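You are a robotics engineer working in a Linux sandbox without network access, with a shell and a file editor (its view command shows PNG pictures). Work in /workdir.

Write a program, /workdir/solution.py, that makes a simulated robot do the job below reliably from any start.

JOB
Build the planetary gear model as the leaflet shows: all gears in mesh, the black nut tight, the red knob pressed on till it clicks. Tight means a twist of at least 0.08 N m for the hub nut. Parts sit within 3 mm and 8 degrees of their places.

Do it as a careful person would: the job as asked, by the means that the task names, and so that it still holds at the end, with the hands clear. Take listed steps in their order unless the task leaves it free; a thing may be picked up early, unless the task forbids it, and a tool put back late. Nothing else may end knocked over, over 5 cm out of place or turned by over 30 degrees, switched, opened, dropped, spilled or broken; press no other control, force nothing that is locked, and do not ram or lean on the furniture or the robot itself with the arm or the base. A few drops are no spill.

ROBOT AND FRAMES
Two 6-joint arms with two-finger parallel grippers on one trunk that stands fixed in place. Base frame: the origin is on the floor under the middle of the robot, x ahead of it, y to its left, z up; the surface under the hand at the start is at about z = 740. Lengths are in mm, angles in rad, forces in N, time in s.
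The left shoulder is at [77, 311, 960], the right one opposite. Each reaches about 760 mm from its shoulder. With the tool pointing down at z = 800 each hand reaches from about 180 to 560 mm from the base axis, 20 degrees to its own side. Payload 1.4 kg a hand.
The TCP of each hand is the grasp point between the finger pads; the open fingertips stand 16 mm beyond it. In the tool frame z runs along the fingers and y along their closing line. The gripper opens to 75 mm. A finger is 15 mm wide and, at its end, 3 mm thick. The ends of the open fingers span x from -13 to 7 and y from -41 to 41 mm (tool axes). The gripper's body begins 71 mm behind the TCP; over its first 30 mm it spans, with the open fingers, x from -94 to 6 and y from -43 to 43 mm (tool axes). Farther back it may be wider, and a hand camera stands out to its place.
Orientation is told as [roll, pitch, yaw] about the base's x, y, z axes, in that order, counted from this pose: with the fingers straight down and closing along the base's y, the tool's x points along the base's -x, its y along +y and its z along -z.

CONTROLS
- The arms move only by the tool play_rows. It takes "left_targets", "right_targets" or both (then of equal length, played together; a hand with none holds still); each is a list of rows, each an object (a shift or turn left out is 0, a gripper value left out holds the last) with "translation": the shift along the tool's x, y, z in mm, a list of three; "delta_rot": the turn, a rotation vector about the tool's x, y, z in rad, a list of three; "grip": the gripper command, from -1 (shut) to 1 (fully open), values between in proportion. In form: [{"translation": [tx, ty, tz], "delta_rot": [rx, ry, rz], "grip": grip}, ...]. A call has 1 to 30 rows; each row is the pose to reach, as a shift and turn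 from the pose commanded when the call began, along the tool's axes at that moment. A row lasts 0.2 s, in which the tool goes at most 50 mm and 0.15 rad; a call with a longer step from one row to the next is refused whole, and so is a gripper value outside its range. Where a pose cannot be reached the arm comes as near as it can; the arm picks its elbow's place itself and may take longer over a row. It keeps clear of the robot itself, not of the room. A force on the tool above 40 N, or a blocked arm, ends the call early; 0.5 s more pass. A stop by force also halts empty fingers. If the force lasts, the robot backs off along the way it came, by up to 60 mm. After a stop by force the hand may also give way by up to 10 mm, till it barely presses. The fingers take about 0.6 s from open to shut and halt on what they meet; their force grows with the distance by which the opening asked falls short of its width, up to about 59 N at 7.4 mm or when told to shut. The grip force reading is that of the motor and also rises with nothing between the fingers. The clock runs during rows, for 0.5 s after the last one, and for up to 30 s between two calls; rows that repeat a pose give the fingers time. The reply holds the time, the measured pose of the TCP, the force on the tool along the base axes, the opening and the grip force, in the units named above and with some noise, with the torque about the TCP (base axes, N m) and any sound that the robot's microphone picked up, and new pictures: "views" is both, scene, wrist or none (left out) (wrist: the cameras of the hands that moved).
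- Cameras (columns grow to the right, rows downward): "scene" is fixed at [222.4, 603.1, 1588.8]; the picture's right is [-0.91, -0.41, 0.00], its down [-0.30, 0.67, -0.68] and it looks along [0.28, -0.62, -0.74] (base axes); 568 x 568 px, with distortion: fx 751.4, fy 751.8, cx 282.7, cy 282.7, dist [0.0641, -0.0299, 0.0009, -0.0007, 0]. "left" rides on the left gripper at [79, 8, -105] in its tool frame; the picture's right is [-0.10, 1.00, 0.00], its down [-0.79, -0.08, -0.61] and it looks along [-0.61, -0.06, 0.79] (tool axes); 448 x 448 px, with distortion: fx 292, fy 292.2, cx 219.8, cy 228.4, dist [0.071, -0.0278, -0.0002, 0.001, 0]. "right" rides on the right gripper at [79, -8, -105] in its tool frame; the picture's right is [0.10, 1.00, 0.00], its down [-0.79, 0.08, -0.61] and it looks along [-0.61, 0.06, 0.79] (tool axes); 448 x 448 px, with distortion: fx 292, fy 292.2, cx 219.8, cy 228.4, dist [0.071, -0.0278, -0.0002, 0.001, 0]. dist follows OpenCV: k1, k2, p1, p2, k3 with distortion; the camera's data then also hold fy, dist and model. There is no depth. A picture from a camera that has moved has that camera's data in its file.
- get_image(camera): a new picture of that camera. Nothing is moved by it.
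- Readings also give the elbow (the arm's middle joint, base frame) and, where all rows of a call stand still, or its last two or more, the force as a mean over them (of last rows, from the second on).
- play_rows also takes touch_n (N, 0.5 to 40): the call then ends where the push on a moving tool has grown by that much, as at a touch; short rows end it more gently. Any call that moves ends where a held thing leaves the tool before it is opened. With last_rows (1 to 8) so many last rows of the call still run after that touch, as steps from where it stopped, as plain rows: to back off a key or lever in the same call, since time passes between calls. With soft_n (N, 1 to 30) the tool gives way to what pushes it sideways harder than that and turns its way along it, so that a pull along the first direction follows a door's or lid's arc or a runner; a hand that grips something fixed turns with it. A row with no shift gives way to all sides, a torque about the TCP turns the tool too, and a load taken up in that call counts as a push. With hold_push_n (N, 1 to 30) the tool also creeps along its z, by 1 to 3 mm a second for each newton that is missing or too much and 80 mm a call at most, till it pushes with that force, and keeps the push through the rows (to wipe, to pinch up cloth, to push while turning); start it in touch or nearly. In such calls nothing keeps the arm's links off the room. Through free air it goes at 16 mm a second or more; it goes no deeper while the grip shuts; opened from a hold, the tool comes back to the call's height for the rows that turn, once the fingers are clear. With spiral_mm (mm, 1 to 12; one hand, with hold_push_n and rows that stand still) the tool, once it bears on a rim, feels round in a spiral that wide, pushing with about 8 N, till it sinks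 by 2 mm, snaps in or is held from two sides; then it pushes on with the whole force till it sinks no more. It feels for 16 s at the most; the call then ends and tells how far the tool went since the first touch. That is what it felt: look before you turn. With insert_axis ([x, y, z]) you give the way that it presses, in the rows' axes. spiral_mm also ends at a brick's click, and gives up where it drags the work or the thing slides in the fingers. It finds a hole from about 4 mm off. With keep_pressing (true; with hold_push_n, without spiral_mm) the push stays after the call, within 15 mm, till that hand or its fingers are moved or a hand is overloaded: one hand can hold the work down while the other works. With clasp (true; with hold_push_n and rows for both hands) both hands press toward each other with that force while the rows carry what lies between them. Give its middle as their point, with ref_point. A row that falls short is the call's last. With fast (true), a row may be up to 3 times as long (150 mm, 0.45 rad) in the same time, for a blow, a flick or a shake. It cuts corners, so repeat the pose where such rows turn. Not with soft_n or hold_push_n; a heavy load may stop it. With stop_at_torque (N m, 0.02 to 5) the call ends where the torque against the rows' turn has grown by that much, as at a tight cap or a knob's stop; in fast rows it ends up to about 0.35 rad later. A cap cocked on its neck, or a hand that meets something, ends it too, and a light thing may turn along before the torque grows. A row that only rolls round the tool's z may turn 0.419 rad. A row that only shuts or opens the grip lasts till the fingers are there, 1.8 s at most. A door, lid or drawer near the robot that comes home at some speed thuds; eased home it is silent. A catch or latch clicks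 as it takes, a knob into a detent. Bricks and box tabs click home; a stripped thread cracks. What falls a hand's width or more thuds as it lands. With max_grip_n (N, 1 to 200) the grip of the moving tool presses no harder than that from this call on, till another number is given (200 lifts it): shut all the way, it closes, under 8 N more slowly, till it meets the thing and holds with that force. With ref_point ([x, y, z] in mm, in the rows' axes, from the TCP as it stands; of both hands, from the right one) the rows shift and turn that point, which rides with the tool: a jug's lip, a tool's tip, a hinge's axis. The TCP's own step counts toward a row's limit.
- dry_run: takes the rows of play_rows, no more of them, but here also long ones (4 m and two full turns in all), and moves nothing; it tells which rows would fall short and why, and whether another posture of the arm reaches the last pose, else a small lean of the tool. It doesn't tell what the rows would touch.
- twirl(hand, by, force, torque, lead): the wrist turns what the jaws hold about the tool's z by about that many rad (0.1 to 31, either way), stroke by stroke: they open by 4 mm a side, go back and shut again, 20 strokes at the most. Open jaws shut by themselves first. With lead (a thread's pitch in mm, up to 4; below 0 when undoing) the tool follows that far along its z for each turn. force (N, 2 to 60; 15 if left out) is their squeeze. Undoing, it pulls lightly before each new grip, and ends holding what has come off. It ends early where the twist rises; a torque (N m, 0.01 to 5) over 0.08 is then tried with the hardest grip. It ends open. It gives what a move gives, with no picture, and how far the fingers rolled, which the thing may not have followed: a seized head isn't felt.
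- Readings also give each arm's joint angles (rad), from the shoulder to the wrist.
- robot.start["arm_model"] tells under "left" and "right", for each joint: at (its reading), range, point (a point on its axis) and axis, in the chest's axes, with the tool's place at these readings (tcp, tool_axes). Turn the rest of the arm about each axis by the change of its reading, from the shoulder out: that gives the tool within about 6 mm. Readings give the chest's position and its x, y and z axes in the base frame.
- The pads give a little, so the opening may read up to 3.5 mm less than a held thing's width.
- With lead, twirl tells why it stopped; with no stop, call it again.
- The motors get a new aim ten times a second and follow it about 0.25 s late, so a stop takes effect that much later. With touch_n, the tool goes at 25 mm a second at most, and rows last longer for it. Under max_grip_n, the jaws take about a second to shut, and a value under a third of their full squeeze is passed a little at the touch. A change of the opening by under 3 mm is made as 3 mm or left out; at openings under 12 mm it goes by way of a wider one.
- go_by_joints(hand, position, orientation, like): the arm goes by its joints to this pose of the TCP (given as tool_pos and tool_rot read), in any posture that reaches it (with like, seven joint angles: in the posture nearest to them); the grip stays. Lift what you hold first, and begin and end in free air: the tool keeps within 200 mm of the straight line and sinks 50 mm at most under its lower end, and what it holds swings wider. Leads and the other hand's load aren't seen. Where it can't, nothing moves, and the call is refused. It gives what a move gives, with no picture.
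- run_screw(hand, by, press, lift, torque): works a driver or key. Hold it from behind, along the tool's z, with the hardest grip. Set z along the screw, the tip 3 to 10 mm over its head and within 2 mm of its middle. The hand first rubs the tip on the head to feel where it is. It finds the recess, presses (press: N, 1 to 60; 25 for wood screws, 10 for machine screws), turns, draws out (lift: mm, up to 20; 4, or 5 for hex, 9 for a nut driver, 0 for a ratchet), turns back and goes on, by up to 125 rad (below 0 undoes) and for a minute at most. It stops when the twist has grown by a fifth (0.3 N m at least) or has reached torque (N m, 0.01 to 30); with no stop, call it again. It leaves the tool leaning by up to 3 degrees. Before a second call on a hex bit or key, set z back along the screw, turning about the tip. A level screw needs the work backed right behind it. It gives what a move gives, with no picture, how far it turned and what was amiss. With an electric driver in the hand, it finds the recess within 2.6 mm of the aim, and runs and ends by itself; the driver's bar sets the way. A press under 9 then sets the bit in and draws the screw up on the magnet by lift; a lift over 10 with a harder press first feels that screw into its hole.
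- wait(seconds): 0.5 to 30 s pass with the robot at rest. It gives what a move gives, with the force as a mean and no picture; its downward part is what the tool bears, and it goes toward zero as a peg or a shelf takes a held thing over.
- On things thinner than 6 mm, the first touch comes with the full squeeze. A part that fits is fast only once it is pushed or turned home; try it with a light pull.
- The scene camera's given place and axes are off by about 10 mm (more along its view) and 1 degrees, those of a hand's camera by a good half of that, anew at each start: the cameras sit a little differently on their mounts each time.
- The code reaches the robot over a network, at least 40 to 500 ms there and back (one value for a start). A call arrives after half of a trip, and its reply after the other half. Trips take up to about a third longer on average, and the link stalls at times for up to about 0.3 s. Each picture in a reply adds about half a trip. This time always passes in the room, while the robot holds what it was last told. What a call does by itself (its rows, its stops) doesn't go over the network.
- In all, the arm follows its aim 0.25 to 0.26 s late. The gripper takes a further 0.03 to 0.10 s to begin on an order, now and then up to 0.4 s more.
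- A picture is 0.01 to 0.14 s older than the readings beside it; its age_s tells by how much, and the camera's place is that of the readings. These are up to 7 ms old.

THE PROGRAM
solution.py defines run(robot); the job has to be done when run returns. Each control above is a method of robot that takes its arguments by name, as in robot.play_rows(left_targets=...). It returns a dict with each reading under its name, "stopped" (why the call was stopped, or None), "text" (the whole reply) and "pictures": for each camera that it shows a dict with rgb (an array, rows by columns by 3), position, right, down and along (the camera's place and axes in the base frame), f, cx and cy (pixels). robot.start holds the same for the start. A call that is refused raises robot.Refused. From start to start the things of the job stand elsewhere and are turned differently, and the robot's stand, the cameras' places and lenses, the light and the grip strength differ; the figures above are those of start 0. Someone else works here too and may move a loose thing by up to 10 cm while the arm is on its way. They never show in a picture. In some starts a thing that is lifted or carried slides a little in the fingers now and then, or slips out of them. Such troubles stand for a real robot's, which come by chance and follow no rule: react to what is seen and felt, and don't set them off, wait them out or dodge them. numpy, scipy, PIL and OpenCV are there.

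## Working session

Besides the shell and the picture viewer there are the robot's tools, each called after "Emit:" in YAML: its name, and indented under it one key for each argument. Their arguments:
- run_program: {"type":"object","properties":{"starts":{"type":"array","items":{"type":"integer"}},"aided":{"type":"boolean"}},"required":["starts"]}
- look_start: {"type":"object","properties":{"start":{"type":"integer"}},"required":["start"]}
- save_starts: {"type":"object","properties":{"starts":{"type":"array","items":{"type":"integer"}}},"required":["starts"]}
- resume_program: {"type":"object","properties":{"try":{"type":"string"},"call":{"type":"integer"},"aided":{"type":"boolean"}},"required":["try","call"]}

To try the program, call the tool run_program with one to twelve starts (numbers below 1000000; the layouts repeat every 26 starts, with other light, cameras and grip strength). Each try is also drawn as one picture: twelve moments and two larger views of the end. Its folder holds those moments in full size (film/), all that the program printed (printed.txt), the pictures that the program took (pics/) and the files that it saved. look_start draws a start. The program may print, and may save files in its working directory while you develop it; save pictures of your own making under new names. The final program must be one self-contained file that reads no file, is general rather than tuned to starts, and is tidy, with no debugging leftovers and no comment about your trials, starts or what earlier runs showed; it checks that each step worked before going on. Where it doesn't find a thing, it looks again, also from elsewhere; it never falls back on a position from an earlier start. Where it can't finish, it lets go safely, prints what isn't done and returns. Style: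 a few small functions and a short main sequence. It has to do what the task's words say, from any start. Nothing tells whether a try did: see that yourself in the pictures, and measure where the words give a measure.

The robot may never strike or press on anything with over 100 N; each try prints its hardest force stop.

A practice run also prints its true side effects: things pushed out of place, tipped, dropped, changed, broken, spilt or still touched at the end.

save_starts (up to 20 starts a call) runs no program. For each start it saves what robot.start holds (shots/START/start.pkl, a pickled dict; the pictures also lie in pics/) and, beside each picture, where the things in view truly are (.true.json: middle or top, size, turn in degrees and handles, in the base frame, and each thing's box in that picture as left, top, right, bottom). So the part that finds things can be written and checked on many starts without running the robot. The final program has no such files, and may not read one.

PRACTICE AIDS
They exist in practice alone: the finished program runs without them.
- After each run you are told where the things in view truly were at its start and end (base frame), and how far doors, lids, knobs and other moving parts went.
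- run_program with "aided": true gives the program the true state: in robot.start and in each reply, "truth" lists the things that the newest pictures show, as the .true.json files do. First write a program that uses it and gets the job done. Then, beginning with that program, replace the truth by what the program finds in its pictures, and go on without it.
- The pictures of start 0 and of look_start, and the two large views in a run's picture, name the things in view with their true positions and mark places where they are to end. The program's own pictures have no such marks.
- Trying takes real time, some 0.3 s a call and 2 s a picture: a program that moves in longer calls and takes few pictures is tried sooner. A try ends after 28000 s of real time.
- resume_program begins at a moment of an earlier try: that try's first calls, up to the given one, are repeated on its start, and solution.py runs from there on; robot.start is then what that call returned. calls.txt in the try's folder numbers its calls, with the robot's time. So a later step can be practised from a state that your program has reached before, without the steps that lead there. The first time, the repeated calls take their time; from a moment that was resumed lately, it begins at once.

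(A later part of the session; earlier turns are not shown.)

Emit:
resume_program:
  try: "019_start3"
  call: 475
  aided: true

```text
start 3: the program ran to its end; ended at 1214 s after 120 calls; force stops 0; side effects: none; picture: runs/020_start3/film.png
truly, at the start (base frame, mm): gear base middle [327.0, 45.0, 772.0], turned 162.0 degrees; ball bearing middle [466.0, 299.0, 752.0], turned -85.0 degrees; planet gear middle [563.0, 365.0, 748.0], turned -8.0 degrees; ball bearing middle [460.0, 260.0, 755.0], turned -90.0 degrees; planet gear middle [632.0, 412.0, 748.0], turned 4.0 degrees; ball bearing middle [460.0, 208.0, 755.0], turned -90.0 degrees; planet gear middle [621.0, -34.0, 748.0], turned 80.0 degrees; sun gear middle [623.0, 125.0, 758.0], turned -141.0 degrees; ring gear middle [613.0, -176.0, 747.0], turned 17.0 degrees; three-armed keeper middle [551.0, 241.0, 744.0], turned 87.0 degrees; crank arm middle [534.0, 27.0, 750.0], turned 146.0 degrees; hub nut middle [400.0, -107.0, 747.0], turned 124.0 degrees; crank knob middle [370.0, -220.0, 749.0], turned -80.0 degrees
truly, at the end (base frame, mm): gear base middle [324.0, 49.0, 772.0], turned 133.0 degrees; planet gear middle [357.0, 38.0, 763.0], turned -154.0 degrees; planet gear middle [316.0, 84.0, 763.0], turned -94.0 degrees; planet gear middle [298.0, 24.0, 763.0], turned 126.0 degrees; sun gear middle [323.0, 49.0, 773.0], turned 145.0 degrees; ring gear middle [323.0, 51.0, 761.0], turned 94.0 degrees; three-armed keeper middle [321.0, 61.0, 775.0], turned 13.0 degrees; crank arm middle [321.0, 25.0, 790.0], turned -96.0 degrees; hub nut middle [324.0, 49.0, 799.0], turned -137.0 degrees; crank knob middle [370.0, -220.0, 749.0], turned -80.0 degrees
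.5  0.6  0.4 -0.1  0.2]
1154 c565  checkpoint shut
1156 c566     miss [-0.5 -1.6 -0.3 -0.4  0.   0.7] 0.15
1158 c567     miss [-0.8 -1.2 -0.4 -0.1  0.4  0.6] 0.12
1160 c568     miss [-1.  -1.1 -0.6 -0.1  0.3  0.7] 0.14
1163 c569     miss [-0.4 -0.5 -0.8  0.3  0.1  0.7] 0.13
1165 c570     miss [-0.3 -0.3 -1.   0.2 -0.2  0.6] 0.07
1167 c571     miss [-0.8 -0.2 -1.1  0.3 -0.   0.6] 0.07
1177 c575  back 8 tool [327.2  31.8 814. ] roll 1.80 open 41.8 [('gear base', [327.0, 44.0, 772.0], [740.0, 804.0], 0, 162.0), ('crank arm', [336.0, 23.0, 790.0], [776.0, 803.0], 6, -66.0), ('hub nut', [327.0, 44.0, 800.0], [793.0, 808.0], 0, 109.0)] [-0.05, 0.09, -0.08]
1177 c575    base 8 [ 0.  -0.6 -0.1 -0.  -0.  -0. ] 0.55
1177 c575  height 54.44 0.42
1180 c576     sunk [-0.3  0.2  0.2 -0.1 -0.1  0. ]
1181 c577  checkpoint shut
1183 c578     miss [-0.5 -0.9 -0.4 -0.  -0.   1.1] 0.08
1185 c579     miss [-0.8 -0.8 -0.4 -0.   0.   1. ] 0.11
1187 c580     miss [-1.3 -0.2 -0.7 -0.   0.4  0.9] 0.06
1189 c581     miss [-0.3  0.3 -1.   0.2 -0.1  0.5] 0.1
1191 c582     miss [-0.5  0.4 -0.9 -0.1 -0.1  0.9] 0.11
1193 c583     miss [ 0.2 -0.3 -0.9  0.5 -0.1  1.1] 0.23
1193 c584  tight? 9 tool [326.5  35.7 813.1] roll -1.75 open 25.8 [('gear base', [327.0, 44.0, 772.0], [740.0, 804.0], 0, 162.0), ('crank arm', [336.0, 23.0, 790.0], [778.0, 802.0], 3, -68.0), ('hub nut', [327.0, 44.0, 800.0], [792.0, 807.0], 0, -106.0)] [-0.34, 0.12, 0.23]
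1203 c588  back 10 tool [326.2  31.9 813.6] roll 1.80 open 41.8 [('gear base', [327.0, 44.0, 772.0], [740.0, 804.0], 0, 162.0), ('crank arm', [336.0, 23.0, 790.0], [778.0, 802.0], 3, -68.0), ('hub nut', [327.0, 44.0, 800.0], [792.0, 807.0], 0, -106.0)] [-0.05, 0.08, -0.07]
1203 c588    base 10 [ 0.   0.8  0.5 -0.  -0.   0.1] 0.54
1203 c588  height 53.60 0.40
1207 c589     sunk [ 0.2 -0.1  0.1  0.1 -0.  -0.5]
1208 c590  checkpoint shut
1210 c591     miss [-3.2  2.2 -0.1 -0.2  0.1  3.9] 0.69
1210 c592  tight? 11 tool [323.9  37.2 813.5] roll 1.24 open 25.8 [('gear base', [324.0, 49.0, 772.0], [740.0, 804.0], 0, 133.0), ('crank arm', [321.0, 25.0, 790.0], [778.0, 802.0], 3, -96.0), ('hub nut', [324.0, 49.0, 799.0], [792.0, 807.0], 0, -138.0)] [0.09, 0.03, 0.69]
1213 c595  end 12 tool [323.1  31.6 848.2] roll 1.18 open 44.9 [('gear base', [324.0, 49.0, 772.0], [740.0, 804.0], 0, 133.0), ('crank arm', [321.0, 25.0, 790.0], [778.0, 802.0], 3, -96.0), ('hub nut', [324.0, 49.0, 799.0], [792.0, 807.0], 0, -137.0)] [0.06, -0.07, 0.02]
1213 c595  checkpoint end
```

```bash
cd /workdir && grep -v "checkpoint\|  base " runs/020_start3/printed.txt | cut -c1-330 | awk '{ if ($3=="miss") printf "%s ", $NF; else print "\n" $0 }' | grep -v '^$' | head -70; ls runs/020_start3
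```

```text
 961 c479  back 0 tool [325.   32.  817.5] roll 1.80 open 41.8 [('gear base', [327.0, 44.0, 772.0], [740.0, 804.0], 0, 162.0), ('crank arm', [337.0, 23.0, 790.0], [775.0, 804.0], 6, -64.0), ('hub nut', [327.0, 44.0, 806.0], [799.0, 814.0], 0, 35.0)] [-0.11, 0.0, -0.04]
 961 c479  height 59.96 0.44
 964 c480     sunk [ 0.3  0.3  0.4 -0.   0.  -0.1]
0.06 0.11 0.1 0.09 0.12 0.1 
 988 c491  back 1 tool [326.2  33.2 819.3] roll 1.80 open 41.8 [('gear base', [327.0, 44.0, 772.0], [740.0, 804.0], 0, 162.0), ('crank arm', [337.0, 23.0, 790.0], [775.0, 804.0], 6, -65.0), ('hub nut', [327.0, 44.0, 805.0], [798.0, 813.0], 0, -180.0)] [-0.05, 0.06, -0.06]
 988 c491  height 59.59 0.43
 991 c492     sunk [-0.3  0.3 -0.2  0.2  0.1 -0.3]
0.09 0.07 0.11 0.14 0.09 0.1 
1014 c503  back 2 tool [325.9  33.1 818.2] roll 1.80 open 41.8 [('gear base', [327.0, 44.0, 772.0], [740.0, 804.0], 0, 162.0), ('crank arm', [337.0, 23.0, 790.0], [775.0, 804.0], 6, -65.0), ('hub nut', [327.0, 44.0, 805.0], [797.0, 812.0], 0, -35.0)] [-0.11, 0.04, -0.06]
1014 c503  height 58.80 0.42
1018 c504     sunk [-0.2  0.4  0.5  0.1 -0.   0.1]
0.11 0.11 0.1 0.11 0.16 0.06 
1041 c515  back 3 tool [326.7  32.8 818.3] roll 1.80 open 41.8 [('gear base', [327.0, 44.0, 772.0], [740.0, 804.0], 0, 162.0), ('crank arm', [337.0, 23.0, 790.0], [775.0, 804.0], 6, -65.0), ('hub nut', [327.0, 44.0, 804.0], [797.0, 812.0], 0, 109.0)] [-0.02, 0.12, -0.08]
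1041 c515  height 58.12 0.42
1045 c516     sunk [ 0.1  0.3  0.3  0.1 -0.1 -0.1]
0.1 0.09 0.14 0.14 0.11 0.1 
1068 c527  back 4 tool [326.8  31.7 816.7] roll 1.80 open 41.8 [('gear base', [327.0, 44.0, 772.0], [740.0, 804.0], 0, 162.0), ('crank arm', [337.0, 23.0, 790.0], [775.0, 804.0], 6, -65.0), ('hub nut', [327.0, 44.0, 803.0], [796.0, 811.0], 0, -107.0)] [-0.02, 0.12, -0.07]
1068 c527  height 57.33 0.38
1071 c528     sunk [-0.6 -0.6 -0.5 -0.3  0.1  0.2]
0.1 0.12 0.1 0.13 0.13 0.08 
1095 c539  back 5 tool [327.8  32.3 816.6] roll 1.80 open 41.8 [('gear base', [327.0, 44.0, 772.0], [740.0, 804.0], 0, 162.0), ('crank arm', [337.0, 23.0, 790.0], [775.0, 804.0], 6, -65.0), ('hub nut', [327.0, 44.0, 803.0], [795.0, 810.0], 0, 37.0)] [-0.04, 0.11, -0.1]
1095 c539  height 56.67 0.42
1098 c540     sunk [ 0.   0.3  0.   0.   0.1 -0.3]
0.09 0.08 0.13 0.12 0.11 0.08 
1122 c551  back 6 tool [327.2  31.4 815.9] roll 1.80 open 41.8 [('gear base', [327.0, 44.0, 772.0], [740.0, 804.0], 0, 162.0), ('crank arm', [336.0, 23.0, 790.0], [775.0, 804.0], 6, -66.0), ('hub nut', [327.0, 44.0, 802.0], [794.0, 809.0], 0, -179.0)] [-0.04, 0.07, -0.1]
1122 c551  height 55.83 0.44
1126 c552     sunk [ 0.1  0.1 -0.2  0.1  0.  -0.3]
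0.09 0.08 0.1 0.09 0.1 0.08 
1149 c563  back 7 tool [325.7  32.4 815. ] roll 1.80 open 41.8 [('gear base', [327.0, 44.0, 772.0], [740.0, 804.0], 0, 162.0), ('crank arm', [336.0, 23.0, 790.0], [775.0, 804.0], 6, -66.0), ('hub nut', [327.0, 44.0, 801.0], [794.0, 809.0], 0, -34.0)] [-0.08, -0.03, -0.08]
1149 c563  height 55.04 0.39
1153 c564     sunk [ 0.4  0.5  0.6  0.4 -0.1  0.2]
0.15 0.12 0.14 0.13 0.07 0.07 
1177 c575  back 8 tool [327.2  31.8 814. ] roll 1.80 open 41.8 [('gear base', [327.0, 44.0, 772.0], [740.0, 804.0], 0, 162.0), ('crank arm', [336.0, 23.0, 790.0], [776.0, 803.0], 6, -66.0), ('hub nut', [327.0, 44.0, 800.0], [793.0, 808.0], 0, 109.0)] [-0.05, 0.09, -0.08]
1177 c575  height 54.44 0.42
1180 c576     sunk [-0.3  0.2  0.2 -0.1 -0.1  0. ]
0.08 0.11 0.06 0.1 0.11 0.23 
1193 c584  tight? 9 tool [326.5  35.7 813.1] roll -1.75 open 25.8 [('gear base', [327.0, 44.0, 772.0], [740.0, 804.0], 0, 162.0), ('crank arm', [336.0, 23.0, 790.0], [778.0, 802.0], 3, -68.0), ('hub nut', [327.0, 44.0, 800.0], [792.0, 807.0], 0, -106.0)] [-0.34, 0.12, 0.23]
1203 c588  back 10 tool [326.2  31.9 813.6] roll 1.80 open 41.8 [('gear base', [327.0, 44.0, 772.0], [740.0, 804.0], 0, 162.0), ('crank arm', [336.0, 23.0, 790.0], [778.0, 802.0], 3, -68.0), ('hub nut', [327.0, 44.0, 800.0], [792.0, 807.0], 0, -106.0)] [-0.05, 0.08, -0.07]
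1203 c588  height 53.60 0.40
1207 c589     sunk [ 0.2 -0.1  0.1  0.1 -0.  -0.5]
0.69 
1210 c592  tight? 11 tool [323.9  37.2 813.5] roll 1.24 open 25.8 [('gear base', [324.0, 49.0, 772.0], [740.0, 804.0], 0, 133.0), ('crank arm', [321.0, 25.0, 790.0], [778.0, 802.0], 3, -96.0), ('hub nut', [324.0, 49.0, 799.0], [792.0, 807.0], 0, -138.0)] [0.09, 0.03, 0.69]
1213 c595  end 12 tool [323.1  31.6 848.2] roll 1.18 open 44.9 [('gear base', [324.0, 49.0, 772.0], [740.0, 804.0], 0, 133.0), ('crank arm', [321.0, 25.0, 790.0], [778.0, 802.0], 3, -96.0), ('hub nut', [324.0, 49.0, 799.0], [792.0, 807.0], 0, -137.0)] [0.06, -0.07, 0.02]
c0481.pkl
c0493.pkl
c0505.pkl
c0517.pkl
c0529.pkl
c0541.pkl
c0553.pkl
c0565.pkl
c0577.pkl
c0590.pkl
c0595.pkl
calls.txt
film
film.png
pics
printed.txt
solution.py
v000.pkl
v001.pkl
v002.pkl
v003.pkl
v004.pkl
v005.pkl
v006.pkl
v007.pkl
v008.pkl
v009.pkl
v010.pkl
v011.pkl
v012.pkl
```

View /workdir/runs/020_start3/film.png

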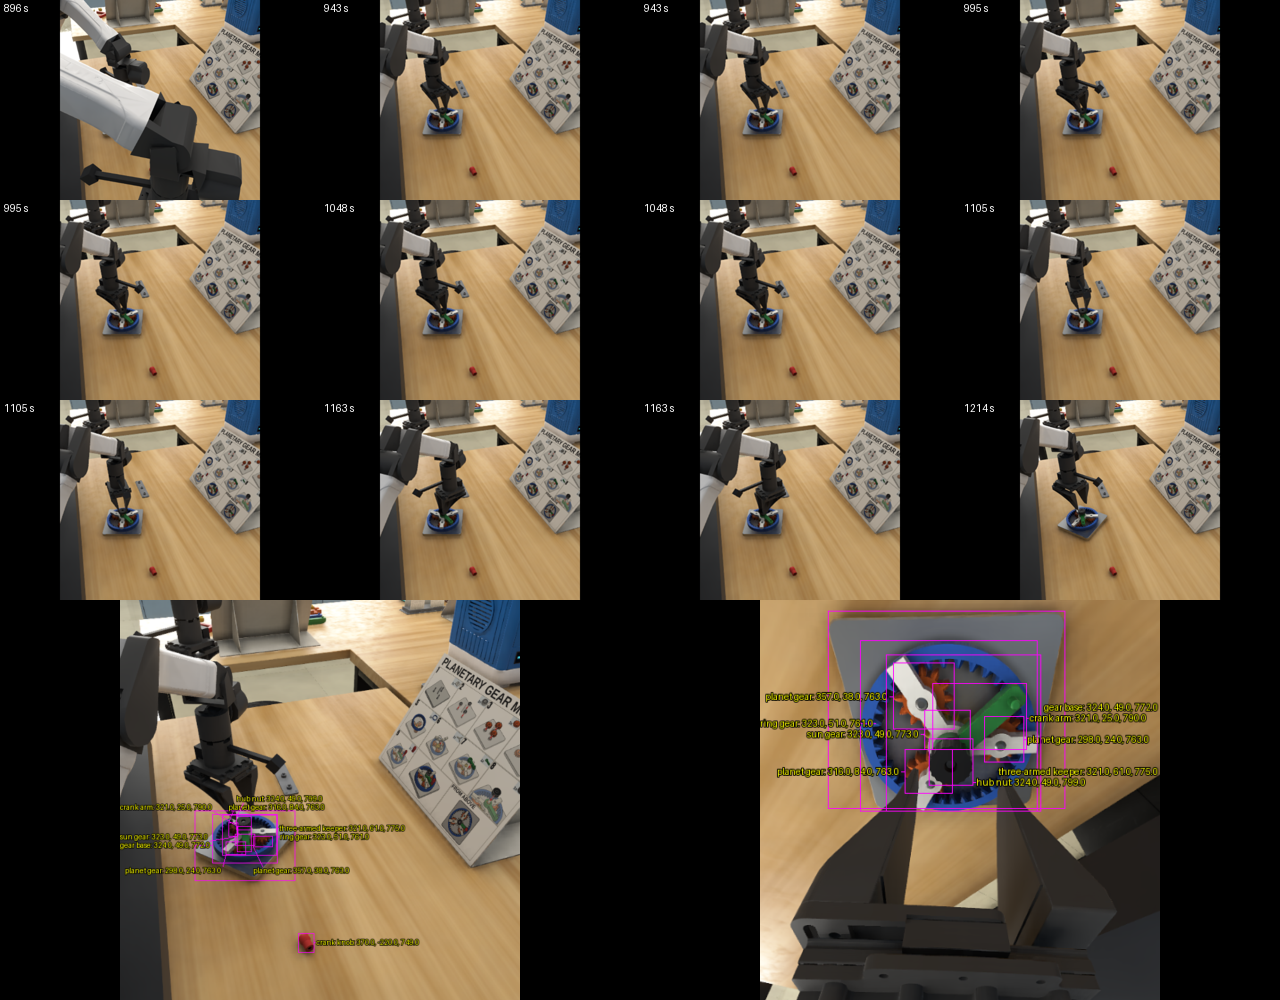

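```bash
cd /workdir && grep -h "press\|seated\|MISHAP\|robot:\|plan " runs/017_start3/printed.txt | cut -c1-210; echo; grep -h "press\|seated\|MISHAP\|robot:" runs/017_start15/printed.txt runs/017_start4/printed.txt | cut -c1-200 | head -60
```

```text
 120 c67   plan bearing left final cost 1.31 tilt 0.02 rolls [0.2, 0.0]
 124 c70   plan bearing left final cost 1.30 tilt 0.03 rolls [0.2, 0.0]
 149 c85      press 0.1 [-0.9  0.1 25.   0.1  0.1 -0.1] TRUE-me [ 3.1  9.2 -0.4] foot [779.0, 787.0] tilt 2 yaw -137.0
 155 c87      press 0.25 [-0.2  0.4 21.4  0.3 -0.  -0.1] TRUE-me [ 3.2  8.4 -0.4] foot [775.0, 783.0] tilt 2 yaw -137.0
 162 c89      press 0.45 [-0.4 -0.  10.  -0.6 -0.4 -0.5] TRUE-me [ 2.2  9.3 -0.5] foot [764.0, 772.0] tilt 2 yaw -138.0
 168 c91      press 0.7 [-0.6 -0.1  0.6  0.9  0.8 -0.4] TRUE-me [ 2.6  9.2 -0.1] foot [755.0, 762.0] tilt 0 yaw -138.0
 174 c93      press 1 [-0.2 -0.4 -0.   0.1  0.1 -0.5] TRUE-me [2.6 9.3 1.1] foot [755.0, 762.0] tilt 0 yaw -138.0
 178 c96     seated 37 bearing [-0.3 -0.3 -0.4  0.3 -0.2  0.1] 0.53 TRUE-me [3.2 9.5 1.1] foot [755.0, 762.0] tilt 0 yaw -138.0
 178 c96   plan bearing left final cost 1.37 tilt 0.02 rolls [-0.1, 0.1]
 184 c100  plan bearing left final cost 1.32 tilt 0.02 rolls [-0.1, 0.1]
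 209 c115     press 0.1 [-0.6 -0.3 24.  -0.2  0.1  0.1] TRUE-me [ 1.7 10.3  0.3] foot [779.0, 787.0] tilt 2 yaw -108.0
 215 c117     press 0.25 [ 0.3 -0.  19.8  0.4 -0.3 -0.3] TRUE-me [ 2.  10.   1.2] foot [775.0, 782.0] tilt 2 yaw -108.0
 221 c119     press 0.45 [-0.1 -0.3  8.  -0.1  0.1 -0.5] TRUE-me [ 1.  10.9  0.3] foot [763.0, 771.0] tilt 1 yaw -108.0
 228 c121     press 0.7 [-0.  -0.4 -0.4  0.7  0.6 -0.7] TRUE-me [ 1.5 10.4  0.7] foot [755.0, 762.0] tilt 0 yaw -108.0
 234 c123     press 1 [ 0.1 -0.3 -0.4  0.1  0.3 -0.7] TRUE-me [1.5 9.7 1.4] foot [755.0, 762.0] tilt 0 yaw -108.0
 238 c126    seated 47 bearing [ 0.1 -0.3 -0.8  0.5  0.3 -2.3] 0.55 TRUE-me [ 2.5 11.   1.1] foot [755.0, 762.0] tilt 0 yaw -108.0
 238 c126  plan bearing left final cost 2.32 tilt 0.43 rolls [-0.7, -0.1]
 245 c131  plan bearing left final cost 2.19 tilt 0.44 rolls [1.7, -0.1]
 277 c145     press 0.1 [-0.8  0.1 24.7  0.2  0.3 -0.4] TRUE-me [ 0.7  8.9 -0.1] foot [779.0, 786.0] tilt 1 yaw 133.0
 283 c147     press 0.25 [-0.1  0.2 18.2  1.5  0.6 -0.4] TRUE-me [ 0.9  8.7 -0.3] foot [772.0, 780.0] tilt 1 yaw 133.0
 289 c149     press 0.45 [-0.4  0.3  6.   0.5  0.6 -0.6] TRUE-me [ 1.2  8.8 -0.7] foot [760.0, 768.0] tilt 2 yaw 133.0
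 296 c151     press 0.7 [-0.5  0.2  0.6  0.4  1.  -0.6] TRUE-me [ 1.5  8.9 -0.5] foot [755.0, 763.0] tilt 3 yaw 133.0
 302 c153     press 1 [-0.6  0.2  0.7  0.1  0.7 -0.2] TRUE-me [1.7 8.2 0.1] foot [755.0, 763.0] tilt 4 yaw 133.0
 306 c156    seated 57 bearing [-0.1 -0.3  0.1  0.1  0.1 -0.5] 0.52 TRUE-me [1.5 8.9 0.6] foot [755.0, 763.0] tilt 4 yaw 133.0
 306 c156  plan planet right [ 410. -340.  740.] cost 3.30 tilt 0.60 rolls [-0.1, 0.4]
 318 c162  plan planet right [ 410. -340.  740.] cost 2.95 tilt 0.60 rolls [-0.1, 0.4]
 346 c176  plan planet right final cost 0.21 tilt 0.00 rolls [-0.1, 0.3]
 350 c179  plan planet right final cost 0.14 tilt 0.01 rolls [-0.1, 0.3]
 377 c194     press 0.1 [ 0.2  0.2  7.1  0.3 -0.3  0.1] TRUE-me [ 2.4  9.7 -1.6] foot [761.0, 776.0] tilt 0 yaw 163.0
 384 c196     press 0.25 [ 0.1 -0.5  1.3 -0.1  0.2 -0.6] TRUE-me [ 2.2  9.5 -0.3] foot [755.0, 771.0] tilt 1 yaw 162.0
 390 c198     press 0.45 [-0.  -0.6  1.4 -0.3  0.  -0.8] TRUE-me [ 2.5  9.2 -0.4] foot [755.0, 771.0] tilt 1 yaw 162.0
 393 c201    seated 68 planet [ 0.1 -0.3  1.1  0.5  0.1 29.1] 0.42 TRUE-me [ 3.2  9.6 -1.4] foot [755.0, 771.0] tilt 1 yaw 162.0
 393 c201  plan planet left final cost 0.78 tilt 0.00 rolls [1.6, 0.6]
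 407 c207  plan planet left final cost 0.68 tilt 0.00 rolls [1.7, 0.6]
 435 c222     press 0.1 [-0.  -0.1  6.7  0.2 -0.3 -0.1] TRUE-me [ 2.4 10.6 -1.6] foot [760.0, 776.0] tilt 0 yaw -123.0
 441 c224     press 0.25 [-0.4 -0.1  1.2  0.1  0.6 -0.6] TRUE-me [ 1.7 10.2 -0.5] foot [755.0, 771.0] tilt 1 yaw -123.0
 448 c226     press 0.45 [-0.5 -0.1  1.2  0.4  0.2 -0.5] TRUE-me [ 2.  10.2 -0.1] foot [755.0, 771.0] tilt 1 yaw -123.0
 452 c229    seated 76 planet [-0.5 -0.   1.4  0.1 -0.  -0.5] 0.43 TRUE-me [ 2.5 10.5 -0.7] foot [755.0, 771.0] tilt 1 yaw -123.0
 452 c229  plan planet left [390. 420. 740.] cost 2.40 tilt 0.45 rolls [-0.1, -0.1]
 460 c234  plan planet left [390. 420. 740.] cost 2.33 tilt 0.45 rolls [-0.1, -0.1]
 487 c248  plan planet left final cost 0.10 tilt 0.00 rolls [-0.1, -0.1]
 491 c251  plan planet left final cost 0.08 tilt 0.01 rolls [-0.1, -0.1]
 518 c266     press 0.1 [-0.3  0.   6.7  0.5  0.6 -0.1] TRUE-me [ 1.3  9.  -1.7] foot [760.0, 777.0] tilt 1 yaw -48.0
 524 c268     press 0.25 [-0.4 -0.4  1.2 -0.  -0.1 -0.4] TRUE-me [ 1.7  9.4 -1.3] foot [755.0, 771.0] tilt 0 yaw -48.0
 531 c270     press 0.45 [-0.7 -0.3  1.1 -0.  -0.  -0.3] TRUE-me [ 2.   8.8 -1.1] foot [755.0, 771.0] tilt 0 yaw -48.0
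 534 c273    seated 87 planet [-0.4 -0.1  0.9  0.2 -0.9 -0.1] 0.43 TRUE-me [ 2.3  8.8 -0.7] foot [755.0, 771.0] tilt 0 yaw -48.0
 534 c273  plan sun left [390. 400. 740.] cost 2.81 tilt 0.45 rolls [0.1, -0.0]
 541 c277  plan sun left [390. 420. 740.] cost 2.93 tilt 0.59 rolls [-0.1, -0.4]
 570 c292  plan sun left final cost 0.72 tilt 0.00 rolls [-0.1, -0.1]
 576 c296  plan sun left final cost 0.68 tilt 0.01 rolls [0.0, -0.1]
 602 c311     press 0.1 [-0.4  0.3 35.3  0.1 -0.2  0.1] TRUE-me [ 1.6  8.7 -1.7] foot [789.0, 826.0] tilt 0 yaw 177.0
 609 c313     press 0.25 [-0.3  0.1  8.5 -0.1  0.  -0.3] TRUE-me [ 1.4  9.1 -1.6] foot [762.0, 799.0] tilt 0 yaw 177.0
 615 c315     press 0.45 [-0.3  0.1  1.7 -0.2 -0.1  0.2] TRUE-me [ 1.7  8.8 -0.9] foot [755.0, 792.0] tilt 0 yaw 178.0
 622 c317     press 0.7 [-0.8  0.7  0.8  0.   0.   0.4] TRUE-me [ 2.2  9.5 -1. ] foot [754.0, 791.0] tilt 0 yaw 178.0
 628 c319     press 1 [-0.7  0.3  0.5  0.3  0.4  1.5] TRUE-me [ 2.4  8.5 -0.8] foot [754.0, 791.0] tilt 0 yaw 179.0
 632 c322    seated 100 sun [-0.5  0.2  0.6  0.  -0.1  2. ] 0.52 TRUE-me [ 2.5  8.6 -1.2] foot [754.0, 791.0] tilt 0 yaw 179.0
 632 c322  plan ring right final cost 0.56 tilt 0.00 rolls [-1.6, 0.0]
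 645 c328  plan ring right final cost 0.38 tilt 0.00 rolls [-1.3, -0.1]
 674 c343     press 0.1 [ 0.9  0.6 11.8 -3.8  0.7  0.3] TRUE-me [1.6 9.9 0.1] foot [767.0, 784.0] tilt 1 yaw 123.0
 681 c345     press 0.25 [-2.7  0.2  5.4 -2.8  0.7  3.5] TRUE-me [ 1.6 10.3 -0.4] foot [757.0, 787.0] tilt 5 yaw 126.0
 687 c347     press 0.45 [-3.5 -0.2  3.8 -2.7  1.5 -0.3] TRUE-me [ 1.4 10.4 -0.9] foot [751.0, 791.0] tilt 8 yaw 122.0
 694 c349     press 0.7 [-3.9 -1.3  4.1 -3.8  3.9 -2.1] TRUE-me [ 1.7 10.2 -0.4] foot [750.0, 793.0] tilt 9 yaw 120.0
 701 c351     press 1 [-4.9 -2.8  4.2 -6.3  6.5 -0.1] TRUE-me [ 1.8 10.8 -0.6] foot [750.0, 796.0] tilt 10 yaw 122.0
 707 c353     press 1 [-2.1  0.1 12.7 10.8  0.7 -0.3] TRUE-me [ 2.7 10.4 -0.4] foot [750.0, 798.0] tilt 11 yaw 123.0
 714 c355     press None [-2.1  1.2  8.8  6.1 -0.6  1.2] TRUE-me [ 1.7 10.6 -0.7] foot [753.0, 787.0] tilt 6 yaw 124.0
 728 c363     press 0.1 [ 0.1  0.6 13.5  0.7  0.1  0.1] TRUE-me [ 1.9  9.3 -0.2] foot [766.0, 784.0] tilt 1 yaw 122.0
 734 c365     press 0.25 [-2.2  1.5  3.4  0.7 -0.3  0.5] TRUE-me [ 2.2 10.2 -0.3] foot [756.0, 773.0] tilt 0 yaw 122.0
 741 c367     press 0.45 [-2.4  1.5  0.6  0.1 -0.3 -0.6] TRUE-me [ 1.  10.3 -0.9] foot [754.0, 770.0] tilt 0 yaw 121.0
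 747 c369     press 0.7 [-2.5  1.6  0.6  0.2 -0.3 -1.3] TRUE-me [ 2.  10.3 -0.8] foot [754.0, 769.0] tilt 0 yaw 120.0
 751 c372    seated 118 ring [-2.5  1.6  0.9  0.3 -0.4 -1.2] 0.58 TRUE-me [ 2.2 10.  -1.5] foot [754.0, 769.0] tilt 0 yaw 120.0
 751 c372  plan keeper left final cost 1.22 tilt 0.00 rolls [0.1, -0.1]
 764 c378  plan keeper left final cost 0.98 tilt 0.00 rolls [0.1, -0.1]
 794 c394     press 0.1 [-0.6  0.2  2.   0.5  0.2  0.1] TRUE-me [-6.6 19.5 -0.7] foot [770.0, 782.0] tilt 1 yaw 42.0
 800 c396     press 0.25 [-0.5 -0.2  2.8 -0.3 -0.  -0.3] TRUE-me [-6.4 18.8 -1.2] foot [771.0, 782.0] tilt 1 yaw 42.0
 804 c399    seated 125 keeper [-0.2 -0.   1.3 -0.2 -0.2 -0.1] 0.61 TRUE-me [-6.5 17.9 -0.6] foot [770.0, 780.0] tilt 0 yaw 42.0
 804 c399  plan crank left [410.4 431.8 740. ] cost 1.40 tilt 0.00 rolls [-1.6, -1.3]
 811 c403  plan crank left [349.6 448.2 740. ] cost 1.37 tilt 0.01 rolls [-1.8, 1.2]
 842 c418  plan crank left final cost 0.84 tilt 0.00 rolls [0.0, -0.3]
 847 c421  plan crank left final cost 0.72 tilt 0.01 rolls [0.0, -0.3]
 872 c435     press 0.1 [-0.9  0.9  0.8  1.1  0.9 -0. ] TRUE-me [ 2.7  9.  -0.9] foot [780.0, 802.0] tilt 1 yaw -61.0
 879 c437     press 0.25 [-1.   0.7  3.3  0.2 -0.2 -0.4] TRUE-me [ 1.8  9.  -1. ] foot [783.0, 804.0] tilt 1 yaw -62.0
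 885 c439     press 0.45 [-0.9  0.6  1.8 -0.1  0.  -0.3] TRUE-me [ 1.5  9.1 -1.4] foot [782.0, 803.0] tilt 1 yaw -62.0
 891 c441     press 0.7 [-1.   0.6  1.   0.2 -0.1 -0.2] TRUE-me [ 2.8  9.1 -0.9] foot [781.0, 802.0] tilt 1 yaw -61.0
 895 c444    seated 137 crank [-0.6  0.2  0.6  4.2  1.9 -2.4] 0.56 TRUE-me [ 2.7 10.1  0.1] foot [776.0, 804.0] tilt 6 yaw -64.0

 240 c133     press 0.1 [ 0.2 -0.5 24.2 -0.  -0.3  0.2] TRUE-me [4.5 2.5 1.3] foot [779.0, 787.0] tilt 2 yaw -122.0
 246 c135     press 0.25 [-0.1 -0.2 20.7 -0.3  0.5 -0.3] TRUE-me [4.5 2.  1.1] foot [775.0, 783.0] tilt 2 yaw -122.0
 253 c137     press 0.45 [ 0.2  0.1 10.9  0.1 -0.  -0.4] TRUE-me [4.2 1.8 1.2] foot [766.0, 773.0] tilt 2 yaw -123.0
 259 c139     press 0.7 [-0.2 -0.4 -0.  -0.   0.5 -0.7] TRUE-me [4.6 1.5 0.7] foot [755.0, 762.0] tilt 1 yaw -123.0
 265 c141     press 1 [-0.1 -0.4 -0.1  0.3  0.4 -0.7] TRUE-me [4.5 1.1 1.3] foot [755.0, 762.0] tilt 0 yaw -123.0
 268 c144    seated 53 bearing [-0.2 -0.3 -0.2  0.6  0.1 -0.3] 0.47 TRUE-me [3.6 0.2 0.5] foot [755.0, 762.0] tilt 0 yaw -123.0
 296 c162     press 0.1 [-0.2  0.5 24.1 -0.4 -0.1 -0.1] TRUE-me [4.8 1.5 1. ] foot [779.0, 786.0] tilt 1 yaw -137.0
 303 c164     press 0.25 [ 0.3  1.1 20.6  4.1  0.7 -0.7] TRUE-me [5.1 0.9 0.7] foot [774.0, 781.0] tilt 1 yaw -137.0
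 309 c166     press 0.45 [-0.2  1.5  3.9  1.8 -0.  -1.2] TRUE-me [ 4.9  1.  -0.5] foot [758.0, 767.0] tilt 4 yaw -137.0
 315 c168     press 0.7 [-0.4  2.1  0.9  1.8  0.3 -1.2] TRUE-me [ 5.2  0.5 -1.1] foot [754.0, 764.0] tilt 5 yaw -137.0
 321 c170     press 1 [-0.3  2.   0.9  5.5  0.6 -0.5] TRUE-me [ 5.5  0.1 -0.6] foot [754.0, 764.0] tilt 6 yaw -137.0
 324 c173    seated 63 bearing [ 0.3  0.2  2.3  0.   0.  -2.5] 0.38 TRUE-me [4.6 0.7 0.4] foot [754.0, 764.0] tilt 6 yaw -137.0
 255 c119     press 0.1 [-0.1 -0.2 24.5 -0.2 -0.8  0.1] TRUE-me [-0.9  2.2  0.1] foot [779.0, 787.0] tilt 3 yaw -88.0
 263 c121     press 0.25 [ 0.2  0.5 20.5  0.4  0.1 -0.8] TRUE-me [-1.3  0.9  0.7] foot [775.0, 783.0] tilt 2 yaw -89.0
 270 c123     press 0.45 [ 0.4  0.4  9.6 -0.4 -0.1 -0.5] TRUE-me [-1.4  1.3  0.5] foot [764.0, 772.0] tilt 2 yaw -88.0
 277 c125     press 0.7 [ 0.5  0.2  0.2  0.2  0.4 -0.4] TRUE-me [-0.5  1.8  0.3] foot [755.0, 762.0] tilt 0 yaw -88.0
 284 c127  MISHAP the bearing has shifted in the fingers
```

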